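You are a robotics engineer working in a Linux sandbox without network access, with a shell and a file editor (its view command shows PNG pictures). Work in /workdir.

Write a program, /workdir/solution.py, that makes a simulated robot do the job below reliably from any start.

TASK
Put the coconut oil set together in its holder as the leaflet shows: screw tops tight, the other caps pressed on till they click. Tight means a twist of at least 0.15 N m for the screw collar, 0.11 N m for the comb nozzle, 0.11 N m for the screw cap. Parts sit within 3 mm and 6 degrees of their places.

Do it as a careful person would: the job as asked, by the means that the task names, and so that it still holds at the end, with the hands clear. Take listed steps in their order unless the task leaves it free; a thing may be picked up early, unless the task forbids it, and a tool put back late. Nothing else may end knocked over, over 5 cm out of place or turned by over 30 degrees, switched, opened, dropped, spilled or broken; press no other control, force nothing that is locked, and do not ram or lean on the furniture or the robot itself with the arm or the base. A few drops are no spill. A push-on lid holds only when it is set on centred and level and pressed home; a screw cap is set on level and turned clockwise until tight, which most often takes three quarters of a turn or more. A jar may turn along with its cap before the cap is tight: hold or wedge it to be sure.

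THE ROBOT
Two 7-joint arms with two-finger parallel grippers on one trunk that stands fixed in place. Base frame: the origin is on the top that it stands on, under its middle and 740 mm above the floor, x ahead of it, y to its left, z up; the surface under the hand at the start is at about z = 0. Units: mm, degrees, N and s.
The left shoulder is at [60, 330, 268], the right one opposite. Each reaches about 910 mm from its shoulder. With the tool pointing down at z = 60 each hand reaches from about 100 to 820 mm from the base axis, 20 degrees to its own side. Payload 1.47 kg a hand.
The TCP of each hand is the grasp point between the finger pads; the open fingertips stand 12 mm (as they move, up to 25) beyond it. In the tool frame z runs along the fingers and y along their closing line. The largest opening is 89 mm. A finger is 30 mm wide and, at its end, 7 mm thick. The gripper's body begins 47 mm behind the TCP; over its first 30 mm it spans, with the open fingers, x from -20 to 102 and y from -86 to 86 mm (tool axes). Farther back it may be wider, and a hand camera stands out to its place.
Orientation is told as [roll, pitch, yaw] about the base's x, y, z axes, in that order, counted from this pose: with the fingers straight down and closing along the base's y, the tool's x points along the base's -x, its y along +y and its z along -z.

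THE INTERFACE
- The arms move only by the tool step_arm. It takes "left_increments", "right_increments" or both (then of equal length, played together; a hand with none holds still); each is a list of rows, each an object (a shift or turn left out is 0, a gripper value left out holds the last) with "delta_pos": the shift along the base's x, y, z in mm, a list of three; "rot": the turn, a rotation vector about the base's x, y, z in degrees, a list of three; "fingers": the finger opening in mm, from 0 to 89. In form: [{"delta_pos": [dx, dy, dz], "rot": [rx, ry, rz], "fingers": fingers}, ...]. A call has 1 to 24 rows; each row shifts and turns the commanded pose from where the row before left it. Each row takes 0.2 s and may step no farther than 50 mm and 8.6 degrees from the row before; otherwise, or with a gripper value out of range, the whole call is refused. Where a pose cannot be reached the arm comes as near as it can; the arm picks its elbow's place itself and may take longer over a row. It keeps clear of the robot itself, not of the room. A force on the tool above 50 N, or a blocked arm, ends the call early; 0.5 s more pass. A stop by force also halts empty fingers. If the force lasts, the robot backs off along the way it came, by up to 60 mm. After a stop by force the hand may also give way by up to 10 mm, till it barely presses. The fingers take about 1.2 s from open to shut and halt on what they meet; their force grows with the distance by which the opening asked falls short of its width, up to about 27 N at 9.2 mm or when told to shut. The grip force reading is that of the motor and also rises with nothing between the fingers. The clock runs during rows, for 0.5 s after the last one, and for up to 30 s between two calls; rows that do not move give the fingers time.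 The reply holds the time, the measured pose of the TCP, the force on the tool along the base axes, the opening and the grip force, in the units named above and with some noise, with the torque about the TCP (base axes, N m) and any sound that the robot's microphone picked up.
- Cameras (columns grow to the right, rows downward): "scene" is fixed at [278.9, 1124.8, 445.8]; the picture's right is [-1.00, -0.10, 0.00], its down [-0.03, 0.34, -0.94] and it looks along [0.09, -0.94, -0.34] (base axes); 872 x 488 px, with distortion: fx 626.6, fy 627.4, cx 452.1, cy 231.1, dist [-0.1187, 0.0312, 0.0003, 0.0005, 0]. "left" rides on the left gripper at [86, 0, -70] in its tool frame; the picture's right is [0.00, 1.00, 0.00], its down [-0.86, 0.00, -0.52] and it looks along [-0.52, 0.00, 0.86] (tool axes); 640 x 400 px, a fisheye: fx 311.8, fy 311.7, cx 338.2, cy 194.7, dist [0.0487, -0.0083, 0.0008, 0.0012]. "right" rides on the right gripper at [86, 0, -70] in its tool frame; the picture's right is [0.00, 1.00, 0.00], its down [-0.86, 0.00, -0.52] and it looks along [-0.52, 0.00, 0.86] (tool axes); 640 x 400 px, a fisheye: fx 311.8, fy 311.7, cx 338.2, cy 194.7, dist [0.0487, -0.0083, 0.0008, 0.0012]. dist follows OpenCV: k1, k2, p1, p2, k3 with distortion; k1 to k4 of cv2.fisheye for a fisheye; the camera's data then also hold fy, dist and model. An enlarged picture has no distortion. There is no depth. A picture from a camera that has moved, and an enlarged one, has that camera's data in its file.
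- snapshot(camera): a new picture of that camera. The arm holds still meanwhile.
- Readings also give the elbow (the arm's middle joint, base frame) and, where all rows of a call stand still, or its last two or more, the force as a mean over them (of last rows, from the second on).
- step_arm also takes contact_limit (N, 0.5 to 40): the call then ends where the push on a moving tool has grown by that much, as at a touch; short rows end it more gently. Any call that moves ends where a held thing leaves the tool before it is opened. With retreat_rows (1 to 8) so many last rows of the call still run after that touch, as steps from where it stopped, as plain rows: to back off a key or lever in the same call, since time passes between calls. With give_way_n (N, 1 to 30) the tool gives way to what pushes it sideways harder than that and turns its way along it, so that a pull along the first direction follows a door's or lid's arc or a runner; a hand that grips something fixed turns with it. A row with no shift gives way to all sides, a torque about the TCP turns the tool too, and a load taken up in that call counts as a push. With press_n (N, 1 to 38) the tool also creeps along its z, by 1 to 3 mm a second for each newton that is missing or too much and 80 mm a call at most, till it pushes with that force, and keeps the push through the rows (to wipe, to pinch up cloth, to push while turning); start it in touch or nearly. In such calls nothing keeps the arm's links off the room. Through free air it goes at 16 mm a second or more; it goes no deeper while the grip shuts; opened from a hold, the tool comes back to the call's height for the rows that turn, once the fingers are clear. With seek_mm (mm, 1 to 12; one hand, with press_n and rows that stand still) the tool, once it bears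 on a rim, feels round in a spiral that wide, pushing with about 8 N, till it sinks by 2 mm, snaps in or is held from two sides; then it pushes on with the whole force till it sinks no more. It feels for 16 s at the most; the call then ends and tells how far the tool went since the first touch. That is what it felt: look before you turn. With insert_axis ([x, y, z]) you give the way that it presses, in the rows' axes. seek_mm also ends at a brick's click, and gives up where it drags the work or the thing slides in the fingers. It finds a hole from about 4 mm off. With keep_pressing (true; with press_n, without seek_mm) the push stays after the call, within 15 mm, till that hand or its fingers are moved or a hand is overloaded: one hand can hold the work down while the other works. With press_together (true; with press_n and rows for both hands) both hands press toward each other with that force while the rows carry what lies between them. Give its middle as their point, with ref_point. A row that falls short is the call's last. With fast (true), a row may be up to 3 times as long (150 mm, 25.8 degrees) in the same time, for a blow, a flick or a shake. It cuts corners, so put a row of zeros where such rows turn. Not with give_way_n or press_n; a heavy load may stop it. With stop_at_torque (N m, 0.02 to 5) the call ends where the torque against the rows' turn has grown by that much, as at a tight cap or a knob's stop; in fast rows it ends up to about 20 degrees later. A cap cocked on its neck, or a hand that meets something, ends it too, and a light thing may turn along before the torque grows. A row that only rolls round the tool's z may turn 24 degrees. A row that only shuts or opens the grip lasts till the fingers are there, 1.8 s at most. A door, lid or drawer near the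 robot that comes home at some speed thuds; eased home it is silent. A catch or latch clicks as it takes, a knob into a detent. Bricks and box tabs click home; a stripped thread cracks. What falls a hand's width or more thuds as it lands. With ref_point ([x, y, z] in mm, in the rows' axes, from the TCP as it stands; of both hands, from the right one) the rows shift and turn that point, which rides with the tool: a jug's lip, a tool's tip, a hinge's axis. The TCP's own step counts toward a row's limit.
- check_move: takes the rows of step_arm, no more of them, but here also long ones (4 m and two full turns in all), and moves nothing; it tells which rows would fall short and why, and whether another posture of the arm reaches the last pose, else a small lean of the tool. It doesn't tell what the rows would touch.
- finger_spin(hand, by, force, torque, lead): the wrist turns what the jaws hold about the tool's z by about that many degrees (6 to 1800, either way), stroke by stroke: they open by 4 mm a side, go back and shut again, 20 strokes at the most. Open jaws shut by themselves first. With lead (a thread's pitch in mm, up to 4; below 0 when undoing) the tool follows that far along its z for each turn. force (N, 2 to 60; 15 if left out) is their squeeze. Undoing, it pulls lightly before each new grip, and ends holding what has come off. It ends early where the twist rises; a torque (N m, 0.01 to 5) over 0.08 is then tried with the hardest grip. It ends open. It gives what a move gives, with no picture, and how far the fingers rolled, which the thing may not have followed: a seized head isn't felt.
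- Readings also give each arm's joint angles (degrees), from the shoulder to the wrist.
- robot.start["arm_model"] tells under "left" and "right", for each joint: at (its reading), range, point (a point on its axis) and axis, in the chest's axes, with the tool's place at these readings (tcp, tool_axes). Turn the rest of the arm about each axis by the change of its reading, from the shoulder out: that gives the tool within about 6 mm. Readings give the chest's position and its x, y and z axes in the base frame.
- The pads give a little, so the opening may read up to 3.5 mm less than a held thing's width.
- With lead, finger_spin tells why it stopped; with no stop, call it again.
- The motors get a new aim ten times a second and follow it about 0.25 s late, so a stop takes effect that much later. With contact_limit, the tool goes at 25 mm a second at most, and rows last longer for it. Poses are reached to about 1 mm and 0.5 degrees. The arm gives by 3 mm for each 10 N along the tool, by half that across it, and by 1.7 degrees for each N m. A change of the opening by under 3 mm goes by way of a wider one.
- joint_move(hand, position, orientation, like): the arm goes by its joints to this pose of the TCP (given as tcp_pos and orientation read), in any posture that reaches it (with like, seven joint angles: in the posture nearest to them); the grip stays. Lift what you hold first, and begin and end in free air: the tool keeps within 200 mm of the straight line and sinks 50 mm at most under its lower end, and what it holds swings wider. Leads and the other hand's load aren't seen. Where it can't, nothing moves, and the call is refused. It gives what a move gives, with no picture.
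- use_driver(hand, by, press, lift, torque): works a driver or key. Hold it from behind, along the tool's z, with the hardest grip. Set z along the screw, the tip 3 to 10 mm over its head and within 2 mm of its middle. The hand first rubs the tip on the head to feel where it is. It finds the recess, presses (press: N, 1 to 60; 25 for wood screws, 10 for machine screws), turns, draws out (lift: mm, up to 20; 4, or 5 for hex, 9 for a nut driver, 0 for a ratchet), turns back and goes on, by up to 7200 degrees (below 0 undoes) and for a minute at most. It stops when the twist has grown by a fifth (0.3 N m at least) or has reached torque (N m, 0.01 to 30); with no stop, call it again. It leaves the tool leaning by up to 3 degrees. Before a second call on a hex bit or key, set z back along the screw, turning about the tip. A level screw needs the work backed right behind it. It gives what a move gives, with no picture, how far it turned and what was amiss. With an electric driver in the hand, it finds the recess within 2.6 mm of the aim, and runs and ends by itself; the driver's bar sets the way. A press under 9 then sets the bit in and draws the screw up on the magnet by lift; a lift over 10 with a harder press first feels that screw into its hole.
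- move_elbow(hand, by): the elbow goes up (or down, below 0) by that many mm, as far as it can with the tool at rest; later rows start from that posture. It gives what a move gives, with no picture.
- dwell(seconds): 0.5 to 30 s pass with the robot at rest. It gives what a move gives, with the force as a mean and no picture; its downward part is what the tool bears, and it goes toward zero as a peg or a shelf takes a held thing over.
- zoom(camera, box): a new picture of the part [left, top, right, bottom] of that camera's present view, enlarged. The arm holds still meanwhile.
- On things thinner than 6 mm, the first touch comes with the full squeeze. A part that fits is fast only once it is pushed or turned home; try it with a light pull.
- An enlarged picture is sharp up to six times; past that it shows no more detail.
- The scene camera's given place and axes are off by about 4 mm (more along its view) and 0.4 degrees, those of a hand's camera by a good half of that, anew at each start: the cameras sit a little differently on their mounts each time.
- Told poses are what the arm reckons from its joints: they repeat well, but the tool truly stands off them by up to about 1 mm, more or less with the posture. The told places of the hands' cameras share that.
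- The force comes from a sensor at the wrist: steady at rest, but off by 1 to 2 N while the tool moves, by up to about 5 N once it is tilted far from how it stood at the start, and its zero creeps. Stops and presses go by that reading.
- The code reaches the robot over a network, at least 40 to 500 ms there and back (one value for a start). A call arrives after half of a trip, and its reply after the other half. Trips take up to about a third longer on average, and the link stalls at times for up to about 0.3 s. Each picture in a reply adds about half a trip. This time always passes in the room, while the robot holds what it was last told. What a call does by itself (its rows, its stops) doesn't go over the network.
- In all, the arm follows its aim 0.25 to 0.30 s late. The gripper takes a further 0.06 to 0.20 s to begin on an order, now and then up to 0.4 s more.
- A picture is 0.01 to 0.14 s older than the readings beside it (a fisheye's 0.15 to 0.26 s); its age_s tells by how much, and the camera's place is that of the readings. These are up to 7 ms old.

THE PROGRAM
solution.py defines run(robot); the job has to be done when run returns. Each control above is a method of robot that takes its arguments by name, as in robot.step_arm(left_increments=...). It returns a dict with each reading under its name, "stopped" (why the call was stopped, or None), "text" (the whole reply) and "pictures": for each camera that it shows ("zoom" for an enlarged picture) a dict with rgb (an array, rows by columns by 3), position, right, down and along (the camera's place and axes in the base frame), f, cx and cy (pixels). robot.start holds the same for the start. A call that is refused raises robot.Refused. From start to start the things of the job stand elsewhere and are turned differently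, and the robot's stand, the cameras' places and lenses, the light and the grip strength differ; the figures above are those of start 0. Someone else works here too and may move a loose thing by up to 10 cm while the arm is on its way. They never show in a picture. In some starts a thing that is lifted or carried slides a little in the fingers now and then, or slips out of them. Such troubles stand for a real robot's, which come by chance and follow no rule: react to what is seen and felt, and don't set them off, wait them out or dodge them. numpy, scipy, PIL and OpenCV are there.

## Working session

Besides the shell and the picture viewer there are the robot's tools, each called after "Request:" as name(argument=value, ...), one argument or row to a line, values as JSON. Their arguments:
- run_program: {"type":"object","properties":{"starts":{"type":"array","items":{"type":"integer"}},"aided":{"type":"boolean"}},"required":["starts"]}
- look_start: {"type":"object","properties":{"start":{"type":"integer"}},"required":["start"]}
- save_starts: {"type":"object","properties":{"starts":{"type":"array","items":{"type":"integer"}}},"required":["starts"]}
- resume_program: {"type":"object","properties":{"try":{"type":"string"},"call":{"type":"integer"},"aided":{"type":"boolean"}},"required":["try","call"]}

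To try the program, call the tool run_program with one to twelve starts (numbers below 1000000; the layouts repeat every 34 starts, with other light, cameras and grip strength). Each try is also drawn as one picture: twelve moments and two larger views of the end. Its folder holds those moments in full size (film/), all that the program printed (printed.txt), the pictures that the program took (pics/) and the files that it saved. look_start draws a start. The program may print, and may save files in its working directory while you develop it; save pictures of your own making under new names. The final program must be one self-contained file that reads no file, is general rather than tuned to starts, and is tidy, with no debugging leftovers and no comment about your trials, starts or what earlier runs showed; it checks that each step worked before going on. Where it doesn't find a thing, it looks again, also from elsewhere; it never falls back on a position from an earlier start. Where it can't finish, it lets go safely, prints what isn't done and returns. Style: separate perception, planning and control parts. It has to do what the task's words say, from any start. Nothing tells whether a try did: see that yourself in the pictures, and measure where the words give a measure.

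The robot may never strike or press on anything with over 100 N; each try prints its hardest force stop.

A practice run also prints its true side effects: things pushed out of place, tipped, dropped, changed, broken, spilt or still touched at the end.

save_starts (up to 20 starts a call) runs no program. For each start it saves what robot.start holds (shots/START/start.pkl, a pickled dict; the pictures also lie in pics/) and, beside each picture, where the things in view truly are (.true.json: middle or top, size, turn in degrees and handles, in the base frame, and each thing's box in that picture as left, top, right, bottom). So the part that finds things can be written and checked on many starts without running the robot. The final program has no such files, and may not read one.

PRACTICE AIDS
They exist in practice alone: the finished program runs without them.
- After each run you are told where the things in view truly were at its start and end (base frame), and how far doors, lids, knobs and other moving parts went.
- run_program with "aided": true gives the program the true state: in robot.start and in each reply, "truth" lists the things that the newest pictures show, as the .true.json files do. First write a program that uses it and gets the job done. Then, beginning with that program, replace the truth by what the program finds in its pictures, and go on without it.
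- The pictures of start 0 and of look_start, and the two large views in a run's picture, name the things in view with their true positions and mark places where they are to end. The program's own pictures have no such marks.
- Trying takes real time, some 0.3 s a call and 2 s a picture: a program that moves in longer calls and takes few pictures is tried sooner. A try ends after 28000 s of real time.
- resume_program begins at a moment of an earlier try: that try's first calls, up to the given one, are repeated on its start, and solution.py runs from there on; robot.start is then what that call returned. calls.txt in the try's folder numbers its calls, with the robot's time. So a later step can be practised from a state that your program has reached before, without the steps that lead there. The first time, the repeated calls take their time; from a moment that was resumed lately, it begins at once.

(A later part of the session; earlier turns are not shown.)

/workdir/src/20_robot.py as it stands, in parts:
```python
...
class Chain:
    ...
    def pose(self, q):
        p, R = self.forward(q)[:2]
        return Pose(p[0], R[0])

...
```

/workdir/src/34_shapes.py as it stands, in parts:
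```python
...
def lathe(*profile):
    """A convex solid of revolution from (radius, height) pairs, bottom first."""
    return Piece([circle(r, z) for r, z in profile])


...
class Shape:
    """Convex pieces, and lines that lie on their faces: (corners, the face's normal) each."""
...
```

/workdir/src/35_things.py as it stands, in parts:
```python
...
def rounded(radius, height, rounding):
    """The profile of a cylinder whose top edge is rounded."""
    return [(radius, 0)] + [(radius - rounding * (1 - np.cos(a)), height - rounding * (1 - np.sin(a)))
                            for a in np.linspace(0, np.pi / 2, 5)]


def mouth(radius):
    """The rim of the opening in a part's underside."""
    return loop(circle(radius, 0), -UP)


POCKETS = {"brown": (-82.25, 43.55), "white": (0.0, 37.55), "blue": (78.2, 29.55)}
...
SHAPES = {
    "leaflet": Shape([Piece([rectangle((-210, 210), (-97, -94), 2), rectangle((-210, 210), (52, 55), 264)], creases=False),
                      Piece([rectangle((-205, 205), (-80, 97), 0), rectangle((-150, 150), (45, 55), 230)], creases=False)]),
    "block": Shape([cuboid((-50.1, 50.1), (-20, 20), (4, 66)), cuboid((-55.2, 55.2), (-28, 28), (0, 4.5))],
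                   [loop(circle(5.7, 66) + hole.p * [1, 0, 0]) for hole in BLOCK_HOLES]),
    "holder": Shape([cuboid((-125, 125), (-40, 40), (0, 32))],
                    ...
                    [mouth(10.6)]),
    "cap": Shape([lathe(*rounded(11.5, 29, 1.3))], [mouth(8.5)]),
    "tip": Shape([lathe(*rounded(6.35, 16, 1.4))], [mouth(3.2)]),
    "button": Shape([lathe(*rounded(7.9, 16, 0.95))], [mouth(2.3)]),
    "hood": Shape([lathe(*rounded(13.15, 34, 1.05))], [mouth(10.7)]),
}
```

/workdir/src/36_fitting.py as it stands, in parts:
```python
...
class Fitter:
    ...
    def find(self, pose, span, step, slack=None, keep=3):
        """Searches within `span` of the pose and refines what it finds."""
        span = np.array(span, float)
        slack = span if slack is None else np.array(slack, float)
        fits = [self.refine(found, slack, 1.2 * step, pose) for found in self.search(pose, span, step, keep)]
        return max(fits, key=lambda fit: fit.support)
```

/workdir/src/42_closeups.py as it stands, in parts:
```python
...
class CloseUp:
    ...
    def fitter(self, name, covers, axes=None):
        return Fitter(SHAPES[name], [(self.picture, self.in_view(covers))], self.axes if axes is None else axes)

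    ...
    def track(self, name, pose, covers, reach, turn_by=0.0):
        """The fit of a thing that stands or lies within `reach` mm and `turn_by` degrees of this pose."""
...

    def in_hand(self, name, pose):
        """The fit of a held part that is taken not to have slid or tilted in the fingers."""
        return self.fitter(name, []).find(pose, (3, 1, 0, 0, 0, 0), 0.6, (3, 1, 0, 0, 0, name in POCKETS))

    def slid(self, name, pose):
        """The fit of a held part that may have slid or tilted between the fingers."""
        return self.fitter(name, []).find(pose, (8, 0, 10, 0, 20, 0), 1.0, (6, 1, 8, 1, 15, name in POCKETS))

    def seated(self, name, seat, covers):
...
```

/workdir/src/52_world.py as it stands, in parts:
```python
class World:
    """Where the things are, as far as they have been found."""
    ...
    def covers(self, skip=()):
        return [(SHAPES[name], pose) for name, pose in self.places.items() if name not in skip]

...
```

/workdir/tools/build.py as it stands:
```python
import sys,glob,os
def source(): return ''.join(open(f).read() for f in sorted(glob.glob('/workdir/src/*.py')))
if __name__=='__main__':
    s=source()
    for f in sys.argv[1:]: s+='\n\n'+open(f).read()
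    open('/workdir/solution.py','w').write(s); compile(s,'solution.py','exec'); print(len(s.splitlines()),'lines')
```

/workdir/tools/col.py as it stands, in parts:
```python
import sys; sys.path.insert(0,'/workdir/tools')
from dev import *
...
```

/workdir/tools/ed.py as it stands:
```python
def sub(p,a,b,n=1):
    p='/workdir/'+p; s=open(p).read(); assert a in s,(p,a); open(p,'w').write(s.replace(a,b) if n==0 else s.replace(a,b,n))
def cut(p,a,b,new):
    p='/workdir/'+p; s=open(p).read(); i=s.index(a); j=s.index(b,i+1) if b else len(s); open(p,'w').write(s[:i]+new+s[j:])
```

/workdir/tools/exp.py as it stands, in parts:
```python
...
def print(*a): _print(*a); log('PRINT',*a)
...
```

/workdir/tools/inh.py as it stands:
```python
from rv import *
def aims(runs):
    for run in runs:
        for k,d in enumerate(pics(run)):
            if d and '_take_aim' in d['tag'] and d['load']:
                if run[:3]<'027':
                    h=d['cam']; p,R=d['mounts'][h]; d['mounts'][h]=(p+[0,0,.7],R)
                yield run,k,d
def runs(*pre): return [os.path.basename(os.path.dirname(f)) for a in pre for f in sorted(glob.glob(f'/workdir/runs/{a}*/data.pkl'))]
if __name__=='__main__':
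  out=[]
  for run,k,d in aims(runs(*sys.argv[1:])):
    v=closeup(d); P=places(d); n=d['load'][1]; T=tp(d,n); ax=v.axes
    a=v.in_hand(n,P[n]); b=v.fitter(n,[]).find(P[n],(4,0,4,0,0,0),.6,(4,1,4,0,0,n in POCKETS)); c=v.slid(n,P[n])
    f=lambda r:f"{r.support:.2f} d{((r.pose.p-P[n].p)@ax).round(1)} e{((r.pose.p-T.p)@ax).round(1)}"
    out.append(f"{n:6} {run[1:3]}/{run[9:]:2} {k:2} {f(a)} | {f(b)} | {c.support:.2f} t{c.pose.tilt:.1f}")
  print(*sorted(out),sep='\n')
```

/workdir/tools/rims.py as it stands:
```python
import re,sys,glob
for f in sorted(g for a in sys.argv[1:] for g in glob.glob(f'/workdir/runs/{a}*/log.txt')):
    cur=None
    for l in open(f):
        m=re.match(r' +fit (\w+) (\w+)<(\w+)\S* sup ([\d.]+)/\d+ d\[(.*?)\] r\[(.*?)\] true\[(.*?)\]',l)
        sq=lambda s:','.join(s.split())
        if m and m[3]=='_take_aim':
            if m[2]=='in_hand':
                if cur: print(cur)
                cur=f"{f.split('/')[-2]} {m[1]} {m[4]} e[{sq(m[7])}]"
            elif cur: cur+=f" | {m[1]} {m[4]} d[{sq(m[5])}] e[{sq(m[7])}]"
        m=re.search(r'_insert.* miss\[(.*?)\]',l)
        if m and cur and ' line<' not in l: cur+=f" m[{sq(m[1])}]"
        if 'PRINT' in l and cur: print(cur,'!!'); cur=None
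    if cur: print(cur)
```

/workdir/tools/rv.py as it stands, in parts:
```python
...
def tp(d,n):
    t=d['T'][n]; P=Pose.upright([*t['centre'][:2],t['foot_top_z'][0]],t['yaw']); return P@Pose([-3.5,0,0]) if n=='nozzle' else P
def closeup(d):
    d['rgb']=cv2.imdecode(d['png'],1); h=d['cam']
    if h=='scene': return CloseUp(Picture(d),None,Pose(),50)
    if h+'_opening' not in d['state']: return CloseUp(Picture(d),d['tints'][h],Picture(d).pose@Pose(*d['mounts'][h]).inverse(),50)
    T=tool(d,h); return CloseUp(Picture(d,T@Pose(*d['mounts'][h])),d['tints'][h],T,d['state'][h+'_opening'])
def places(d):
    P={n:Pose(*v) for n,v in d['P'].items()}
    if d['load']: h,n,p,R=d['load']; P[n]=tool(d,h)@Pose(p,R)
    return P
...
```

```bash
cd /workdir && cat tools/rv.py | head -40 && python3 tools/rims.py 024 027 | awk '{print}' | sort -k2,2 -s | cut -c1-190 | sed 's/_start/_/' | head -150
```

```text
"""rv.py RUN pic[:name,name] ... -> view/a.png ; names are drawn at the believed place, NAME! at the true one"""
from side import *
import os
def pics(run):
    f=open(glob.glob(f'/workdir/runs/{run}*/data.pkl')[0] if '_' not in run else f'/workdir/runs/{run}/data.pkl','rb'); out=[None]
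    while True:
        try: out.append(pickle.load(f))
        except Exception: return out
def tp(d,n):
    t=d['T'][n]; P=Pose.upright([*t['centre'][:2],t['foot_top_z'][0]],t['yaw']); return P@Pose([-3.5,0,0]) if n=='nozzle' else P
def closeup(d):
    d['rgb']=cv2.imdecode(d['png'],1); h=d['cam']
    if h=='scene': return CloseUp(Picture(d),None,Pose(),50)
    if h+'_opening' not in d['state']: return CloseUp(Picture(d),d['tints'][h],Picture(d).pose@Pose(*d['mounts'][h]).inverse(),50)
    T=tool(d,h); return CloseUp(Picture(d,T@Pose(*d['mounts'][h])),d['tints'][h],T,d['state'][h+'_opening'])
def places(d):
    P={n:Pose(*v) for n,v in d['P'].items()}
    if d['load']: h,n,p,R=d['load']; P[n]=tool(d,h)@Pose(p,R)
    return P
if __name__=='__main__':
    ims=[];labs=[]; scale=float(os.environ.get('S',.6))
    for a in sys.argv[1:]:
        if '_' in a: D=pics(a); continue
        k,names=(a.split(':')+[''])[:2]; d=D[int(k)]; v=closeup(d); P=places(d)
        ims.append(draw(v.picture,[(SHAPES[n.strip('!')],tp(d,n[:-1]) if n[-1]=='!' else P[n]) for n in names.split(',') if n],v.hand,count=150)); labs.append(a)
    cv2.imwrite('/workdir/view/a.png',montage(ims,min(len(ims),int(os.environ.get('C',3))),scale,labs))
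024_0 blue 0.67 e[-1.3,-0.2,-0.3] | holder 0.88 d[-0.2,-0.1,0.] e[-0.5,0.2,0.] m[0.6,0.2,0.2]
024_1 blue 0.57 e[-1.2,-0.2,-0.] | holder 0.89 d[0.2,-0.9,-0.] e[-0.5,-0.4,0.] m[0.6,0.1,22.2] m[-0.3,0.5,0.1]
024_2 blue 0.65 e[-1.3,0.5,0.2] | holder 0.91 d[-0.6,1.,0.] e[-0.6,0.9,0.] m[0.1,-0.2,-0.2]
024_3 blue 0.57 e[-1.1,-0.2,-0.4] | holder 0.84 d[-0.2,0.6,-0.] e[-0.5,0.3,0.] m[0.1,-0.3,22.3] m[-0.3,0.3,21.6] m[-0.7,-0.6,0.4]
024_5 blue 0.55 e[-0.1,0.4,-0.4] | holder 0.89 d[0.1,-0.1,0.] e[-0.4,-0.1,0.] m[0.,0.3,0.1]
024_6 blue 0.53 e[-1.,-0.7,-0.2] | holder 0.87 d[0.1,0.3,-0.] e[0.3,0.2,0.] m[0.1,0.5,21.8] m[-0.1,0.3,21.9] m[-0.6,0.3,-0.3]
027_11 blue 0.66 e[-0.8,-0.3,0.5] | holder 0.90 d[-0.1,-0.2,0.] e[0.2,0.3,0.] m[0.3,0.2,21.8] m[-0.1,0.1,0.1]
027_13 blue 0.47 e[0.7,0.6,-0.] | holder 0.76 d[-0.,-0.4,0.] e[0.4,-0.6,0.] m[0.,-0.2,0.3]
027_15 blue 0.71 e[-0.4,-0.3,0.2] | holder 0.82 d[0.2,0.2,0.] e[0.3,-0.1,0.] m[0.1,0.3,0.1]
027_18 blue 0.68 e[-0.4,0.1,-0.7] | holder 0.89 d[-0.7,0.9,0.] e[0.1,-0.5,0.] m[-0.,-0.2,21.6] m[0.1,-0.7,-0.4]
027_22 blue 0.69 e[-0.7,0.,0.3] | holder 0.89 d[-0.7,-0.6,0.] e[-0.2,-0.9,0.] m[0.4,0.3,22.6] m[-0.5,-0.4,21.9] m[-1.8,0.5,0.3]
027_9 blue 0.74 e[-0.4,-0.3,-0.2] | holder 0.75 d[0.4,-0.2,0.] e[0.6,-0.7,0.] m[-0.2,0.3,0.1]
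024_0 brown 0.51 e[-1.2,0.,-0.5] | holder 0.84 d[-0.6,0.3,0.] e[0.2,0.1,0.] m[0.1,-0.,-0.1]
024_1 brown 0.51 e[-0.9,0.5,-0.5] | holder 0.82 d[0.6,-0.5,0.] e[-0.2,-0.,0.] m[0.1,0.3,21.5] m[0.2,-0.1,21.9] m[-1.6,1.1,-0.1]
024_2 brown 0.49 e[-0.8,0.6,-0.3] | holder 0.90 d[-0.1,0.1,0.] e[-0.2,-0.,0.] m[0.2,0.,22.5] m[0.1,0.4,0.1]
024_3 brown 0.46 e[-0.4,0.,0.] | holder 0.73 d[-0.8,-1.8,0.] e[0.1,-0.2,0.] m[-0.,-0.5,22.3] m[0.4,0.5,22.] m[-0.1,0.7,0.2]
024_5 brown 0.30 e[1.7,-0.3,3.3] | brown 0.80 d[0.5,-0.3,-2.9] e[0.3,-0.7,0.4] !!
024_5 brown 0.51 e[-0.7,-0.1,-0.7] | holder 0.79 d[-0.1,0.5,0.] e[-0.6,0.4,0.] m[0.2,-0.2,22.] m[-0.7,0.6,-0.2] !!
024_6 brown 0.52 e[-1.,0.7,-0.5] | holder 0.86 d[0.8,0.2,0.] e[-0.4,-0.3,0.] m[-0.1,0.,-0.] !!
027_11 brown 0.56 e[-0.9,0.4,-0.6] | holder 0.94 d[2.,0.3,0.] e[1.2,0.2,0.] m[-0.3,-0.5,-0.2]
027_13 brown 0.73 e[-0.5,-0.4,-0.2] | holder 0.90 d[0.5,-1.,0.] e[0.7,-0.1,0.] m[0.1,0.4,0.2]
027_15 brown 0.75 e[-0.9,0.6,-0.6] | holder 0.83 d[-0.7,-0.4,0.] e[-0.9,0.3,0.] m[-0.2,0.1,0.2]
027_18 brown 0.74 e[-0.6,0.4,0.1] | holder 0.93 d[0.8,-0.2,0.] e[0.8,0.3,0.] m[0.2,0.3,0.1]
027_22 brown 0.71 e[-0.,-0.2,0.1] | holder 0.90 d[0.9,-0.,0.] e[0.5,0.1,0.] m[0.3,0.1,0.1]
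027_25 brown 0.51 e[-0.9,0.6,-0.1] | holder 0.92 d[-0.5,-1.2,0.] e[0.1,0.3,0.] m[-0.4,-0.9,21.9] m[0.1,0.9,22.3] m[-0.3,-0.1,-0.2]
027_27 brown 0.26 e[2.,-1.1,4.2] | brown 0.73 d[0.,0.2,-4.1] e[-0.1,-0.1,0.1] !!
027_27 brown 0.69 e[0.4,-0.1,-0.3] | holder 0.88 d[1.,1.,0.] e[0.5,-0.5,0.] m[-0.2,-0.3,22.4] m[0.4,0.4,0.1] !!
027_9 brown 0.67 e[0.2,-0.1,0.2] | holder 0.84 d[-0.2,-0.1,0.] e[-0.5,-0.,0.] m[0.2,0.,22.5] m[0.7,0.2,22.8] m[-1.,-1.4,-0.1]
024_0 button 0.78 e[-0.7,-0.1,0.6] | pump 0.47 d[-0.7,0.5,0.] e[-0.7,0.4,-0.3] m[0.1,0.2,2.1]
024_2 button 0.62 e[-1.1,-0.3,-0.4] | pump 0.41 d[-0.6,-0.8,0.] e[-1.3,0.2,-0.3] m[0.8,0.6,2.1]
024_3 button 0.91 e[-1.5,0.8,0.3] | pump 0.51 d[-0.3,1.3,0.] e[-1.2,0.9,-0.3] m[0.3,-0.3,2.3]
024_5 button 0.92 e[-0.2,0.1,-0.1] | pump 0.57 d[-0.9,-0.1,0.] e[-0.5,-0.1,-0.3] m[0.2,0.3,1.8] !!
024_6 button 0.90 e[-1.1,0.1,-0.3] | pump 0.56 d[-1.,0.2,0.] e[-0.3,-0.3,-0.3] m[0.1,0.4,2.]
027_13 button 0.43 e[0.4,-0.1,0.9] | pump 0.44 d[-0.4,-0.1,0.] e[-0.1,0.2,-0.3] m[0.2,-0.6,2.7]
027_15 button 0.67 e[-0.3,0.6,-0.6] | pump 0.49 d[0.7,0.1,0.] e[-0.2,0.9,-0.3] m[-0.1,0.4,1.9]
027_18 button 0.60 e[-0.6,-0.3,-0.3] | pump 0.51 d[-0.3,-0.,0.] e[-0.2,-0.4,-0.3] m[0.4,0.4,2.2]
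027_22 button 0.67 e[0.2,-0.,0.] | pump 0.47 d[-0.1,0.2,0.] e[0.3,0.1,-0.3] m[0.,0.4,2.1]
027_9 button 0.55 e[-0.8,-0.2,0.2] | pump 0.41 d[0.9,-0.1,0.] e[-0.8,0.2,-0.3] m[0.4,0.,2.2]
024_0 cap 0.43 e[-0.4,-0.4,-0.3] | blue 0.80 d[-0.8,-1.1,0.] e[-0.7,-0.8,0.] m[0.1,-0.,5.8]
024_2 cap 0.41 e[-1.5,0.2,0.1] | blue 0.60 d[-0.4,0.,0.] e[0.4,0.9,0.] m[0.6,0.6,11.2] m[0.1,-0.3,5.9]
024_3 cap 0.36 e[-0.6,-0.,0.1] | blue 0.78 d[-0.4,-0.9,0.] e[-0.7,-0.1,0.] m[0.4,-0.4,5.6]
024_5 cap 0.43 e[-0.5,-0.4,0.4] | blue 0.72 d[-0.1,0.1,0.] e[-0.4,-0.,0.] m[0.2,0.2,5.7]
024_6 cap 0.41 e[-1.7,0.8,-0.4] | blue 0.47 d[0.8,-0.8,0.] e[0.7,0.,0.] m[0.5,-0.5,11.5] m[-0.5,0.5,11.9] !!
024_6 cap 0.34 e[-1.7,0.5,0.] | blue 0.57 d[0.5,-0.,0.] e[1.2,-0.,0.] m[0.8,-0.2,11.6] m[-0.4,0.1,11.8] !!
024_6 cap 0.40 e[-1.5,0.5,0.3] | blue 0.77 d[-1.5,0.,0.] e[-0.3,0.,0.] m[0.,0.2,11.5] m[-0.4,0.3,11.3] m[1.2,-1.5,5.3]
027_11 cap 0.46 e[-1.,-0.5,0.1] | blue 0.63 d[1.,0.2,0.] e[0.8,0.2,0.] m[0.7,-0.3,11.8] m[-0.2,0.,11.8] !!
027_11 cap 0.46 e[-0.5,-0.3,-0.4] | blue 0.76 d[-1.1,0.4,0.] e[-0.3,0.6,0.] m[0.5,-0.3,5.7]
027_13 cap 0.71 e[0.6,-0.1,0.2] | blue 0.50 d[-2.2,-0.7,0.] e[-2.4,0.2,0.] m[0.3,-0.,21.2] m[0.2,0.2,21.] !!
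027_13 cap 0.69 e[0.7,-0.,-0.2] | blue 0.56 d[3.4,-0.4,0.] e[1.,-0.2,0.] m[-0.2,-0.5,5.5]
027_15 cap 0.72 e[-0.7,0.8,0.1] | blue 0.73 d[-0.8,0.4,0.] e[-1.1,0.8,0.] m[0.1,0.,5.6]
027_18 cap 0.62 e[0.1,0.,-0.1] | blue 0.60 d[0.5,-0.3,0.] e[1.1,-0.1,0.] m[0.2,-0.1,11.8] m[-0.2,-0.1,11.8] !!
027_18 cap 0.62 e[-0.6,-0.1,-0.3] | blue 0.82 d[-1.,-0.1,0.] e[0.1,-0.3,0.] m[0.1,0.2,11.7] m[-0.2,0.2,11.7] !!
027_18 cap 0.63 e[-0.4,0.4,-0.] | blue 0.80 d[0.,0.3,0.] e[0.2,-0.,0.] m[-0.2,0.8,11.8] m[-0.9,0.2,11.6] m[-0.5,-1.3,4.1]
027_22 cap 0.59 e[-0.,-0.1,0.6] | blue 0.72 d[0.3,0.1,0.] e[0.2,0.2,0.] m[0.3,-0.1,5.7]
027_9 cap 0.73 e[-0.4,0.1,0.4] | blue 0.72 d[-0.,0.2,-0.] e[-0.4,0.2,-0.] m[0.3,0.2,5.8] !!
024_0 collar 0.80 e[-0.9,0.2,-0.2] | brown 0.76 d[-0.6,-0.4,0.] e[-0.1,0.1,0.] | pump 0.50 d[-0.7,-0.6,0.] e[-0.8,-0.5,-0.3] m[0.8,0.7,11.2] m[0.1,-0.7,6.7]
024_2 collar 0.78 e[-1.2,0.1,0.4] | brown 0.84 d[-0.3,0.4,0.] e[-0.4,-0.,0.] | pump 0.53 d[0.7,-0.5,0.] e[-1.,-0.1,-0.3] m[0.3,-0.,6.2]
024_3 collar 0.74 e[-1.4,0.3,0.4] | brown 0.87 d[-0.8,-0.2,0.] e[-0.9,0.3,0.] | pump 0.46 d[-0.9,-1.1,0.] e[-0.7,0.1,-0.3] m[0.8,-1.4,11.4] m[0.6,-0.,6.3]
024_5 collar 0.73 e[-1.,-0.1,-0.] | brown 0.88 d[-0.5,-0.1,0.] e[-0.5,0.4,0.] | pump 0.37 d[-0.3,-0.9,0.] e[-0.1,0.3,-0.3] m[0.6,-0.1,6.2]
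024_6 collar 0.75 e[-0.6,0.2,-0.1] | brown 0.67 d[-0.2,0.1,0.] e[0.,0.5,0.] | pump 0.42 d[-1.3,-0.8,0.] e[-0.3,0.,-0.3] m[1.2,0.3,11.7] m[0.5,0.1,6.6]
027_11 collar 0.80 e[-0.5,-0.3,-0.2] | brown 0.75 d[-0.3,1.3,0.] e[-0.1,0.9,0.] | pump 0.53 d[-0.9,-1.5,0.] e[-0.3,0.7,-0.3] m[0.7,0.8,12.7] m[1.2,0.4,12.7] !!
027_11 collar 0.81 e[-0.8,0.1,0.1] | brown 0.77 d[0.1,-0.2,0.] e[-0.,0.8,0.] | pump 0.55 d[-1.3,-1.3,0.] e[-0.3,-0.2,-0.3] m[-0.4,0.1,12.6] m[0.8,-0.,12.6] !!
027_11 collar 0.81 e[-0.8,-0.4,-0.4] | brown 0.75 d[-0.,-0.,0.] e[-0.,0.7,0.] | pump 0.42 d[-2.2,-1.,0.] e[1.,-0.2,-0.3] m[1.8,0.5,12.6] m[1.8,0.8,12.6] m[4.1,-1.8,9.5] !!
027_11 collar 0.37 e[-1.,-0.1,1.4] | brown 0.75 d[-0.1,1.,0.] e[0.2,0.8,0.] | pump 0.41 d[-2.,0.1,0.] e[0.5,0.7,-0.3] m[2.4,-0.4,13.1] m[1.3,-1.1,13.] m[4.1,-1.6,11.2] !!
027_11 collar 0.57 e[-0.9,-0.3,-1.1] | brown 0.77 d[-0.2,-0.3,0.] e[-0.,0.5,0.] | pump 0.45 d[-2.1,0.9,0.] e[0.5,0.2,-0.3] m[0.1,-0.4,11.3] m[-0.7,-1.,11.2] m[1.9,1.8,11.1] !!
027_11 collar 0.56 e[-1.5,0.3,-1.5] | brown 0.75 d[-0.4,-0.1,0.] e[0.5,0.7,0.] | pump 0.50 d[-1.5,-2.4,0.] e[-0.7,0.6,-0.3] m[2.8,2.4,10.1] m[1.8,2.6,10.] m[1.3,0.8,10.] !!
027_11 collar 0.53 e[-2.,0.,-1.3] | brown 0.80 d[-0.2,0.2,0.] e[0.4,0.9,0.] | pump 0.54 d[1.,-0.6,0.] e[0.1,0.9,-0.3] m[0.3,0.7,11.] m[-0.3,0.2,11.1] m[1.9,-0.4,10.2] !!
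027_11 collar 0.51 e[-2.6,0.1,-1.3] | brown 0.76 d[0.8,-0.8,0.] e[-0.1,0.7,0.] | pump 0.52 d[0.2,1.1,0.] e[-0.5,0.5,-0.3] m[-0.,-0.1,11.] m[0.4,0.1,11.] m[6.7,-1.3,9.7] !!
027_11 collar 0.49 e[-2.8,-0.2,-1.5] | brown 0.76 d[-0.5,0.6,0.] e[-0.2,0.4,0.] | pump 0.42 d[-2.4,-0.5,0.] e[0.5,0.,-0.3] m[1.9,0.,10.9] m[2.3,0.2,10.9] m[1.8,2.1,9.6] !!
027_11 collar 0.52 e[-2.1,-0.,-0.7] | brown 0.20 d[-2.8,-5.5,0.] e[-0.2,-4.,-45.] !!
027_13 collar 0.71 e[0.6,0.3,-0.2] | brown 0.77 d[-0.2,0.3,0.] e[0.3,0.9,0.] | pump 0.28 d[-0.,-0.,0.] e[0.2,0.9,-0.3] m[-0.1,-0.1,6.4]
027_15 collar 0.75 e[0.6,-0.5,-0.1] | brown 0.72 d[-0.2,0.8,0.] e[0.2,0.4,0.] | pump 0.54 d[-0.8,-0.9,0.] e[0.8,-0.1,-0.3] m[-0.2,0.7,5.9]
027_18 collar 0.80 e[-0.2,-0.,0.3] | brown 0.74 d[-0.2,-0.3,0.] e[0.4,-0.5,0.] | pump 0.50 d[-0.3,-0.2,0.] e[0.1,-0.7,-0.3] m[0.3,0.1,6.]
027_22 collar 0.76 e[-0.2,0.1,0.2] | brown 0.73 d[0.1,0.5,0.] e[0.3,0.5,0.] | pump 0.51 d[0.,-0.2,0.] e[0.3,0.3,-0.3] m[-0.5,0.6,6.3]
027_9 collar 0.68 e[0.6,0.2,-0.3] | brown 0.54 d[0.9,0.8,0.] e[1.,0.2,0.] | pump 0.42 d[-0.9,-0.3,0.] e[0.1,-0.,-0.3] m[0.2,0.8,6.3]
024_0 hood 0.64 e[-0.8,0.5,0.1] | collar 0.58 d[-1.2,0.5,0.] e[-0.5,-0.3,-0.5] m[0.6,0.4,1.1] !!
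024_2 hood 0.69 e[-0.9,-0.1,0.1] | collar 0.64 d[-1.3,-0.3,0.] e[-0.7,-0.,-0.5] m[0.3,0.,0.8] !!
024_3 hood 0.48 e[-1.7,0.5,-0.4] | collar 0.65 d[-0.2,1.4,0.] e[-0.7,0.2,-0.5] m[0.2,0.2,0.9] !!
024_5 hood 0.55 e[0.1,-0.2,-0.4] | collar 0.73 d[-0.5,-0.3,0.] e[-0.4,0.1,-0.5] m[0.1,0.4,5.8] m[-0.1,-0.5,1.] !!
024_6 hood 0.59 e[-0.5,-0.3,0.] | collar 0.74 d[-1.1,0.3,0.] e[-0.3,-0.2,-0.5] m[0.3,-0.1,0.7] !!
027_13 hood 0.74 e[-0.3,-0.5,0.2] | collar 0.60 d[0.2,1.1,0.] e[-0.6,0.6,-0.5] m[0.3,0.4,0.7] !!
027_15 hood 0.84 e[-0.6,1.,0.4] | collar 0.75 d[-0.1,0.1,0.] e[-0.1,1.2,-0.5] m[0.1,0.6,0.6] !!
027_18 hood 0.49 e[-1.5,-0.,-2.1] | collar 0.67 d[-0.6,0.,0.] e[-0.5,-0.4,-0.5] m[0.5,-0.,3.7] m[-0.2,-0.5,3.6] !!
027_18 hood 0.48 e[-1.7,-0.4,-2.] | collar 0.65 d[-0.2,-0.1,0.] e[-0.6,-0.5,-0.5] m[0.2,0.1,3.6] m[0.3,-0.1,3.7] !!
027_18 hood 0.49 e[-1.2,-0.3,-1.4] | collar 0.67 d[0.3,-0.1,0.] e[-0.3,-0.6,-0.5] m[0.6,0.1,3.9] m[0.6,0.2,3.9] m[-0.2,0.6,3.8] !!
027_18 hood 0.48 e[-1.4,-0.2,-1.7] | collar 0.68 d[-0.5,-0.5,0.] e[0.,0.1,-0.5] m[-3.4,1.2,3.8] m[-0.8,-0.2,-0.9] !!
027_22 hood 0.87 e[-0.1,0.2,-0.] | collar 0.70 d[-0.7,0.3,0.] e[-0.3,0.2,-0.5] m[0.2,-0.1,0.9] !!
027_9 hood 0.79 e[-0.8,0.4,0.5] | collar 0.65 d[-0.9,1.3,0.] e[-0.4,-0.2,-0.5] m[0.5,0.1,0.7] !!
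024_0 nozzle 0.49 e[-1.,-0.,-0.4] | white 0.81 d[-1.2,0.5,0.] e[-0.9,0.,0.] m[0.3,-0.2,6.1]
024_2 nozzle 0.63 e[-0.7,0.7,-0.2] | white 0.71 d[-1.5,0.4,0.] e[-1.4,0.2,0.] m[0.,-0.2,6.1]
024_3 nozzle 0.51 e[-1.6,-0.4,-0.3] | white 0.79 d[-1.1,-1.,0.] e[-0.6,0.5,0.] m[-0.5,-0.2,6.1]
024_5 nozzle 0.63 e[-0.5,-0.3,0.1] | white 0.67 d[-1.1,0.2,0.] e[0.1,-0.1,0.] m[-0.2,0.3,11.1] m[0.3,-0.,5.9]
024_6 nozzle 0.53 e[-1.1,0.2,-0.5] | white 0.78 d[-1.,-0.,0.] e[-1.2,0.6,0.] m[-0.6,-0.,5.5]
027_13 nozzle 0.48 e[0.,-0.5,-0.4] | white 0.74 d[1.5,-0.5,0.] e[0.2,0.1,0.] m[0.8,0.,10.9] m[-0.5,-0.4,6.]
027_15 nozzle 0.72 e[0.3,0.7,0.2] | white 0.74 d[0.1,0.1,0.] e[0.,1.1,0.] m[0.2,0.1,6.]
027_18 nozzle 0.57 e[0.8,-0.7,0.] | white 0.70 d[0.,-1.1,0.] e[0.5,-0.3,0.] m[0.1,-0.2,6.1]
027_22 nozzle 0.52 e[-0.8,0.1,0.3] | white 0.69 d[1.1,-0.8,0.] e[-0.3,0.3,0.] m[-0.,-0.8,6.4]
027_9 nozzle 0.59 e[-0.,0.3,0.4] | white 0.65 d[-0.6,0.,-0.] e[-0.1,0.8,-0.] m[-0.1,-0.2,5.8]
024_0 pump 0.68 e[-0.5,-0.1,-0.4] | brown 0.66 d[0.6,-0.8,0.] e[-0.7,0.,0.] m[0.2,0.1,0.3]
024_1 pump 0.71 e[-0.6,-0.8,1.2] | brown 0.82 d[-0.8,0.7,0.] e[-0.3,-0.5,0.] m[0.3,-0.1,0.] !!
024_2 pump 0.67 e[-0.7,0.1,-0.3] | brown 0.72 d[-1.2,-0.3,0.] e[-0.1,-0.4,0.] m[0.3,0.2,0.5]
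024_3 pump 0.61 e[-1.1,0.5,-0.3] | brown 0.79 d[1.,-0.,0.] e[-0.3,-0.5,0.] m[0.5,0.1,0.2]
024_5 pump 0.61 e[-1.1,-0.3,0.1] | brown 0.76 d[0.3,0.5,0.] e[-0.4,-0.3,0.] m[0.4,-0.3,0.2]
024_6 pump 0.66 e[-1.,-0.1,-0.5] | brown 0.66 d[0.1,-0.4,0.] e[-0.5,-0.1,0.] m[0.5,0.,0.2]
027_11 pump 0.62 e[-0.7,0.4,-0.1] | brown 0.68 d[0.9,1.,0.] e[0.,0.4,0.] m[0.4,0.5,0.4]
027_13 pump 0.54 e[0.,-0.,0.3] | brown 0.64 d[0.7,-0.1,0.] e[-0.7,-0.3,0.] m[0.2,-0.,0.3]
027_15 pump 0.49 e[-1.1,1.,-0.2] | brown 0.60 d[0.1,1.5,0.] e[-0.1,0.5,0.] m[0.2,0.5,0.]
027_18 pump 0.71 e[0.3,0.4,-0.1] | brown 0.72 d[0.5,0.3,0.] e[-0.4,0.4,0.] m[0.2,0.4,0.8]
027_22 pump 0.61 e[0.1,0.,0.2] | brown 0.73 d[0.2,0.8,0.] e[-0.,0.1,-0.] m[-0.3,0.4,0.3]
027_9 pump 0.57 e[-0.3,-0.2,-0.3] | brown 0.66 d[0.4,1.6,0.] e[-0.4,0.5,0.] m[0.,-0.2,0.3]
024_0 roller 0.67 e[-0.8,0.5,-0.6] | blue 0.68 d[-1.,-0.4,0.] e[-0.2,0.2,0.] m[-0.1,-0.2,0.3] !!
024_2 roller 0.62 e[-0.9,-0.5,-0.3] | blue 0.77 d[-0.2,-0.8,0.] e[-1.2,-0.1,0.] m[0.5,-0.,0.3]
024_3 roller 0.60 e[-1.2,0.1,0.2] | blue 0.70 d[-0.7,0.3,0.] e[-0.9,0.,0.] m[-0.1,0.3,0.3]
024_5 roller 0.62 e[-0.7,-0.3,0.1] | blue 0.79 d[0.3,-0.1,0.] e[0.3,-0.1,0.] m[0.2,0.1,0.3] !!
024_6 roller 0.66 e[-1.2,-0.2,0.1] | blue 0.80 d[-0.4,-0.6,-0.] e[-0.4,-0.7,0.] m[0.1,0.2,0.1]
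027_11 roller 0.67 e[0.1,0.3,0.3] | blue 0.80 d[0.2,-0.3,0.] e[0.1,-0.1,0.] m[0.1,-0.1,0.6]
027_13 roller 0.58 e[0.2,-0.1,-0.4] | blue 0.57 d[-0.9,0.1,0.] e[-0.3,-0.5,0.] m[0.1,0.1,0.3] !!
027_15 roller 0.61 e[-0.5,-0.3,-0.1] | blue 0.75 d[-0.1,1.1,0.] e[-0.1,-0.5,0.] m[-0.2,-0.1,-0.1] !!
027_18 roller 0.66 e[-0.4,0.2,-0.2] | blue 0.81 d[0.3,0.2,0.] e[-0.6,0.2,0.] m[0.1,0.,0.4]
027_22 roller 0.64 e[-0.5,0.1,0.5] | blue 0.77 d[-1.8,1.2,0.] e[-0.,-0.1,0.] m[0.5,0.3,0.8]
027_9 roller 0.64 e[-0.,-0.2,0.7] | blue 0.77 d[-0.2,-0.1,0.] e[-0.7,-0.,0.] m[0.3,0.1,1.1]
024_0 tip 0.89 e[-1.,-0.1,-0.1] | nozzle 0.60 d[-0.9,0.4,0.] e[-0.1,-0.3,-0.] m[0.1,-0.2,0.9]
024_2 tip 0.80 e[-0.4,-0.8,0.] | nozzle 0.68 d[-0.5,0.1,0.] e[-1.1,-0.3,-0.] m[0.5,-0.3,1.5]
024_3 tip 0.88 e[-1.,-0.2,-0.1] | nozzle 0.71 d[-1.5,-0.3,0.] e[-0.,0.2,-0.] m[1.3,-0.4,1.6]
024_5 tip 0.88 e[-0.9,-0.1,-0.4] | nozzle 0.63 d[-1.4,0.6,0.] e[-0.2,0.3,-0.] m[0.4,0.1,1.5]
024_6 tip 0.88 e[-0.7,-0.7,-0.2] | nozzle 0.67 d[-0.6,0.6,0.] e[-0.3,-0.,-0.] m[0.3,0.6,1.3]
027_13 tip 0.52 e[0.6,-0.3,0.4] | nozzle 0.48 d[0.9,-1.2,0.] e[-0.2,-0.2,-0.] m[0.8,-0.5,1.6]
027_15 tip 0.62 e[0.1,-0.3,-0.5] | nozzle 0.78 d[0.1,0.5,0.] e[-0.4,0.3,-0.] m[1.1,-0.,1.6]
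027_18 tip 0.78 e[0.5,-0.4,0.3] | nozzle 0.57 d[-1.2,0.8,0.] e[-0.3,0.,-0.] m[0.3,0.4,1.3]
027_22 tip 0.83 e[-0.5,-0.4,-0.3] | nozzle 0.68 d[-0.7,-0.5,0.] e[-0.3,0.,-0.] m[0.6,-0.3,1.5]
027_9 tip 0.67 e[0.3,-0.3,0.4] | nozzle 0.61 d[-0.8,0.1,0.] e[0.,0.3,-0.] m[0.5,-0.1,1.3]
024_0 white 0.55 e[-1.5,-0.1,-0.6] | holder 0.93 d[-0.2,0.1,0.] e[-0.3,0.3,0.] m[-0.2,0.2,-0.1]
024_1 white 0.50 e[-1.,-0.2,0.1] | holder 0.91 d[-1.3,1.1,0.] e[-0.7,0.5,0.] m[0.5,-0.6,-0.]
024_2 white 0.50 e[-0.7,0.1,0.2] | holder 0.94 d[0.,-0.1,0.] e[0.,0.1,0.] m[0.2,-0.2,0.1]
024_3 white 0.46 e[-1.2,-0.1,0.4] | holder 0.85 d[-0.1,-0.2,0.] e[-0.4,-0.2,0.] m[0.3,-0.2,0.3]
024_5 white 0.41 e[-1.3,0.6,-0.3] | holder 0.83 d[-0.1,0.6,-0.] e[-0.5,-0.,0.] m[-0.1,0.1,0.1]
024_6 white 0.43 e[-2.5,0.3,-1.5] | holder 0.82 d[0.,0.2,0.] e[0.3,-0.2,0.] m[-0.5,0.3,21.6] m[0.4,0.5,-0.]
027_11 white 0.54 e[-0.6,-0.1,-0.1] | holder 0.94 d[0.5,-0.6,0.] e[0.3,0.6,0.] m[0.3,0.1,0.1]
027_13 white 0.74 e[-0.8,-0.3,-0.5] | holder 0.92 d[-0.2,-0.1,0.] e[0.5,-0.2,0.] m[0.1,0.4,0.]
027_15 white 0.72 e[-0.,-0.,0.] | holder 0.92 d[0.5,-0.4,0.] e[-0.3,-0.1,0.] m[0.6,0.3,0.1]
027_18 white 0.60 e[-1.7,0.6,-0.4] | holder 0.94 d[-0.5,0.5,0.] e[-0.8,1.3,0.] m[0.2,-0.5,0.2]
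027_22 white 0.75 e[0.2,-0.1,-0.1] | holder 0.92 d[0.3,0.3,0.] e[0.4,-0.3,0.] m[-0.2,-0.3,0.1]
027_25 white 0.80 e[0.1,-0.1,0.2] | holder 0.94 d[0.1,0.,0.] e[-0.2,0.2,0.] m[-0.2,-0.3,0.4] !!
027_9 white 0.73 e[-0.2,-0.4,0.] | holder 0.91 d[0.,-1.2,-0.] e[0.2,-0.5,0.] m[0.4,0.2,0.1]
```

```bash
cd /workdir && cat tools/ed.py && python3 - <<'E'
import sys
sys.path.insert(0,'/workdir/tools')
from ed import *
p='src/35_things.py'
sub(p,'rounded(11.5, 29, 1.3)','rounded(11.6, 29.1, 2.2)')
sub(p,'rounded(6.35, 16, 1.4)','rounded(6.5, 15.8, 1.8)')
sub(p,'rounded(7.9, 16, 0.95)','rounded(8.0, 15.7, 1.25)')
sub(p,'rounded(13.15, 34, 1.05)','rounded(13.2, 34, 1.15)')
E
python3 tools/build.py && cat > /tmp/t1.py <<'E'
import sys; sys.path.insert(0,'/workdir/tools')
from inh import *
import collections
R=collections.defaultdict(list)
for run,k,d in aims(runs('024','027')):
    if run=='027_start11' and d['load'][1]=='collar': continue
    v=closeup(d); P=places(d); n=d['load'][1]; T=tp(d,n); ax=v.axes
    a=v.in_hand(n,P[n]); b=v.fitter(n,[]).find(P[n],(4,0,4,0,0,0),.6,(4,1,4,0,0,n in POCKETS))
    R[n].append([a.support,*((a.pose.p-T.p)@ax),b.support,*((b.pose.p-T.p)@ax),((b.pose.p-P[n].p)@ax)[2]])
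np.set_printoptions(precision=2,suppress=True,linewidth=200)
for n,r in R.items():
    r=np.array(r); print(f'{n:7}',len(r),'med',np.median(r,0),'\n           sd ',r.std(0), 'worst z',r[np.abs(r[:,7]).argmax(),7].round(1))
E
python3 /tmp/t1.py
```

```text
def sub(p,a,b,n=1):
    p='/workdir/'+p; s=open(p).read(); assert a in s,(p,a); open(p,'w').write(s.replace(a,b) if n==0 else s.replace(a,b,n))
def cut(p,a,b,new):
    p='/workdir/'+p; s=open(p).read(); i=s.index(a); j=s.index(b,i+1) if b else len(s); open(p,'w').write(s[:i]+new+s[j:])
2394 lines
brown   16 med [ 0.69 -0.34 -0.07 -0.25  0.72 -0.24 -0.11 -0.12  0.1 ] 
           sd  [0.14 0.87 0.43 1.37 0.03 0.37 0.33 0.37 1.33] worst z -0.8
white   13 med [ 0.73 -0.59 -0.09 -0.1   0.79 -0.24 -0.11  0.06  0.22] 
           sd  [0.09 0.63 0.29 0.47 0.03 0.53 0.29 0.47 0.27] worst z -1.1
blue    12 med [ 0.71 -0.47 -0.2  -0.1   0.75 -0.44 -0.19 -0.02  0.13] 
           sd  [0.08 0.44 0.39 0.33 0.02 0.42 0.39 0.45 0.4 ] worst z -1.1
pump    12 med [ 0.68 -0.24 -0.01 -0.15  0.69  0.02 -0.01  0.17  0.12] 
           sd  [0.07 0.36 0.43 0.44 0.08 0.4  0.43 0.49 0.32] worst z 1.1
roller  11 med [ 0.64 -0.27 -0.12  0.1   0.64 -0.3  -0.12 -0.06 -0.13] 
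           sd  [0.03 0.26 0.29 0.37 0.04 0.32 0.29 0.44 0.31] worst z -0.8
cap     17 med [ 0.48 -0.9   0.03  0.1   0.72  0.37 -0.03  0.98  0.92] 
           sd  [0.1  0.58 0.4  0.29 0.04 0.35 0.37 0.36 0.27] worst z 1.5
collar  10 med [ 0.77 -0.17  0.12 -0.05  0.79 -0.48  0.12 -0.42 -0.44] 
           sd  [0.04 0.47 0.22 0.25 0.03 0.34 0.22 0.43 0.21] worst z -1.0
nozzle  10 med [ 0.57 -0.03  0.02 -0.1   0.59 -0.25  0.02  0.1   0.08] 
           sd  [0.07 0.55 0.45 0.31 0.07 0.57 0.45 0.55 0.35] worst z -0.9
tip     10 med [ 0.88 -0.23 -0.29 -0.1   0.92 -1.09 -0.28 -0.85 -0.72] 
           sd  [0.17 0.42 0.24 0.31 0.03 0.22 0.25 0.34 0.35] worst z -1.4
button  10 med [ 0.91 -0.67 -0.05 -0.05  0.93 -1.07  0.   -0.58 -0.38] 
           sd  [0.14 0.44 0.35 0.45 0.05 0.39 0.34 0.31 0.42] worst z -1.0
hood    13 med [ 0.73 -0.61 -0.15 -0.    0.86 -0.31 -0.11  0.22  0.33] 
           sd  [0.15 0.65 0.45 0.9  0.05 0.46 0.42 0.22 0.82] worst z 0.6
```

```bash
cd /workdir && python3 - <<'E'
import sys
sys.path.insert(0,'/workdir/tools')
from ed import *
p='src/35_things.py'
sub(p,'rounded(11.6, 29.1, 2.2)','rounded(11.7, 29.6, 2.6)')
sub(p,'rounded(6.5, 15.8, 1.8)','rounded(6.42, 15.85, 1.8)')
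sub(p,'rounded(8.0, 15.7, 1.25)','rounded(7.95, 16, 1.25)')
sub(p,'rounded(13.2, 34, 1.15)','rounded(13.2, 34.2, 1.15)')
cut('src/42_closeups.py','    def in_hand(','    def slid(','''    def in_hand(self, name, pose):
        """The fit of a held part that has not tilted in the fingers; it is taken to have slid only if that fits far better."""
        fitter, square = self.fitter(name, []), name in POCKETS
        kept = fitter.find(pose, (3, 1, 0, 0, 0, 0), 0.6, (3, 1, 0, 0, 0, square))
        sunk = fitter.find(pose, (4, 0, 4.2, 0, 0, 0), 0.6, (4, 1, 4, 0, 0, square))
        return sunk if sunk.support > kept.support + (0.0 if square else 0.1) else kept

''')
E
python3 tools/build.py && cat > /tmp/t1.py <<'E'
import sys; sys.path.insert(0,'/workdir/tools')
from inh import *
import collections
R=collections.defaultdict(list)
for run,k,d in aims(runs('024','027')):
    if run=='027_start11' and d['load'][1]=='collar': continue
    v=closeup(d); P=places(d); n=d['load'][1]; T=tp(d,n); ax=v.axes
    if n in ('pump','roller','collar','nozzle','white','blue','brown') and len(sys.argv)<2: continue
    a=v.in_hand(n,P[n]); b=v.fitter(n,[]).find(P[n],(4,0,4,0,0,0),.6,(4,1,4,0,0,n in POCKETS))
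    R[n].append([a.support,*((a.pose.p-T.p)@ax),b.support,*((b.pose.p-T.p)@ax),((b.pose.p-P[n].p)@ax)[2]])
    if n=='cap':
        W=World(None); W.places={m:p for m,p in P.items() if m!=n}
        cov=[(SHAPES[n],a.pose)]
        f1=v.track('blue',P['blue'],W.covers(['blue'])+cov,5,2)
        f2=v.track('roller',P['roller'],W.covers(['roller'])+cov,4)
        e=lambda f,m:list((f.pose.p-tp(d,m).p)@ax)[:2]
        R['target'].append([f1.support,*e(f1,'blue'),f2.support,*e(f2,'roller'),f2.count,0]); print(run,np.round(R['target'][-1],2))
np.set_printoptions(precision=2,suppress=True,linewidth=200)
for n,r in R.items():
    r=np.array(r); print(f'{n:7}',len(r),'med',np.median(r,0),'\n           sd ',r.std(0))
E
python3 /tmp/t1.py
```

```text
2397 lines
024_start0 [ 0.68 -0.31 -0.74  0.74 -0.27 -0.82 91.    0.  ]
024_start2 [ 0.59  0.61  0.72  0.57  0.54  0.54 91.    0.  ]
024_start3 [  0.61   0.64   0.25   0.79  -0.33  -0.24 105.     0.  ]
024_start5 [  0.72  -0.06  -0.19   0.65  -0.02  -0.31 106.     0.  ]
024_start6 [  0.71   0.08   0.26   0.66   0.14   0.26 111.     0.  ]
024_start6 [ 0.77  0.5   0.08  0.58  0.51  0.03 93.    0.  ]
024_start6 [ 0.78  0.1   0.08  0.57  0.09  0.06 91.    0.  ]
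027_start11 [ 0.63  0.83  0.17  0.65 -0.27  0.43 99.    0.  ]
027_start11 [ 0.76 -0.26  0.6   0.64 -0.29  0.8  91.    0.  ]
027_start13 [  0.5   -2.43   0.18   0.65   0.65   0.48 131.     0.  ]
027_start13 [  0.56   0.97  -0.23   0.66   0.06   0.25 153.     0.  ]
027_start15 [ 0.73 -1.14  0.79  0.69 -0.93  0.77 89.    0.  ]
027_start18 [ 0.6   1.09 -0.13  0.62  0.13  0.28 89.    0.  ]
027_start18 [ 0.82  0.1  -0.27  0.66  0.22  0.03 82.    0.  ]
027_start18 [  0.8    0.15  -0.01   0.68   0.27   0.31 109.     0.  ]
027_start22 [ 0.72  0.25  0.2   0.63  0.12  0.18 94.    0.  ]
027_start9 [ 0.72 -0.36  0.19  0.52 -0.29  0.22 92.    0.  ]
cap     17 med [ 0.7  -0.47 -0.01  0.    0.71 -0.48 -0.04  0.02 -0.06] 
           sd  [0.04 0.43 0.36 0.3  0.04 0.35 0.36 0.36 0.27]
target  17 med [ 0.72  0.1   0.17  0.65  0.09  0.25 93.    0.  ] 
           sd  [ 0.09  0.82  0.37  0.06  0.38  0.39 17.25  0.  ]
tip     10 med [ 0.9  -0.36 -0.3  -0.15  0.91 -0.66 -0.29 -0.42 -0.3 ] 
           sd  [0.04 0.31 0.25 0.35 0.03 0.23 0.25 0.35 0.36]
button  10 med [ 0.91 -1.5   0.01 -1.19  0.91 -1.5   0.01 -1.19 -0.96] 
           sd  [0.07 0.41 0.35 0.3  0.07 0.41 0.35 0.3  0.43]
hood    13 med [ 0.84 -0.45 -0.13 -0.    0.86 -0.51 -0.13 -0.13  0.06] 
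           sd  [0.04 0.46 0.44 0.3  0.04 0.45 0.43 0.25 0.77]
```

```bash
cd /workdir && cat > /tmp/t2.py <<'E'
import sys; sys.path.insert(0,'/workdir/tools')
from inh import *
D=[(closeup(d),places(d),d) for run,k,d in aims(runs('024','027')) if d['load'][1]=='button']
np.set_printoptions(precision=2,suppress=True,linewidth=200)
n='button'
for par in [(8,15.7,1.25),(7.8,15.7,1.25),(7.8,15.4,1.25),(7.9,15.4,1.0),(7.7,16,1.25),(7.9,15.7,1.8),(7.9,15.5,1.25)]:
    SHAPES[n]=Shape([lathe(*rounded(*par))],[mouth(2.3)]); r=[]
    for v,P,d in D:
        T=tp(d,n); ax=v.axes; f=v.fitter(n,[])
        a=f.find(P[n],(3,1,0,0,0,0),.6,(3,1,0,0,0,0)); b=f.find(P[n],(4,0,4,0,0,0),.6,(4,1,4,0,0,0))
        r.append([a.support,*((a.pose.p-T.p)@ax),b.support,*((b.pose.p-T.p)@ax)])
    print(par,np.mean(r,0),np.std(r,0)[[1,5]])
E
python3 /tmp/t2.py
```

```text
(8, 15.7, 1.25) [ 0.85 -0.49  0.07  0.03  0.92 -1.01  0.09 -0.52] [0.44 0.39]
(7.8, 15.7, 1.25) [ 0.76 -0.44  0.13  0.03  0.86  0.22  0.09  0.74] [0.45 0.4 ]
(7.8, 15.4, 1.25) [ 0.61 -0.49  0.12  0.03  0.84  0.94  0.07  1.67] [0.5  0.39]
(7.9, 15.4, 1.0) [ 0.8  -0.54  0.07  0.03  0.87 -0.03  0.08  0.58] [0.44 0.39]
(7.7, 16, 1.25) [ 0.8  -0.3   0.11  0.03  0.87  0.1   0.1   0.45] [0.45 0.39]
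(7.9, 15.7, 1.8) [ 0.65 -0.55  0.11  0.03  0.86  0.4   0.08  1.12] [0.46 0.39]
(7.9, 15.5, 1.25) [ 0.77 -0.54  0.09  0.03  0.87  0.09  0.08  0.73] [0.44 0.39]
```

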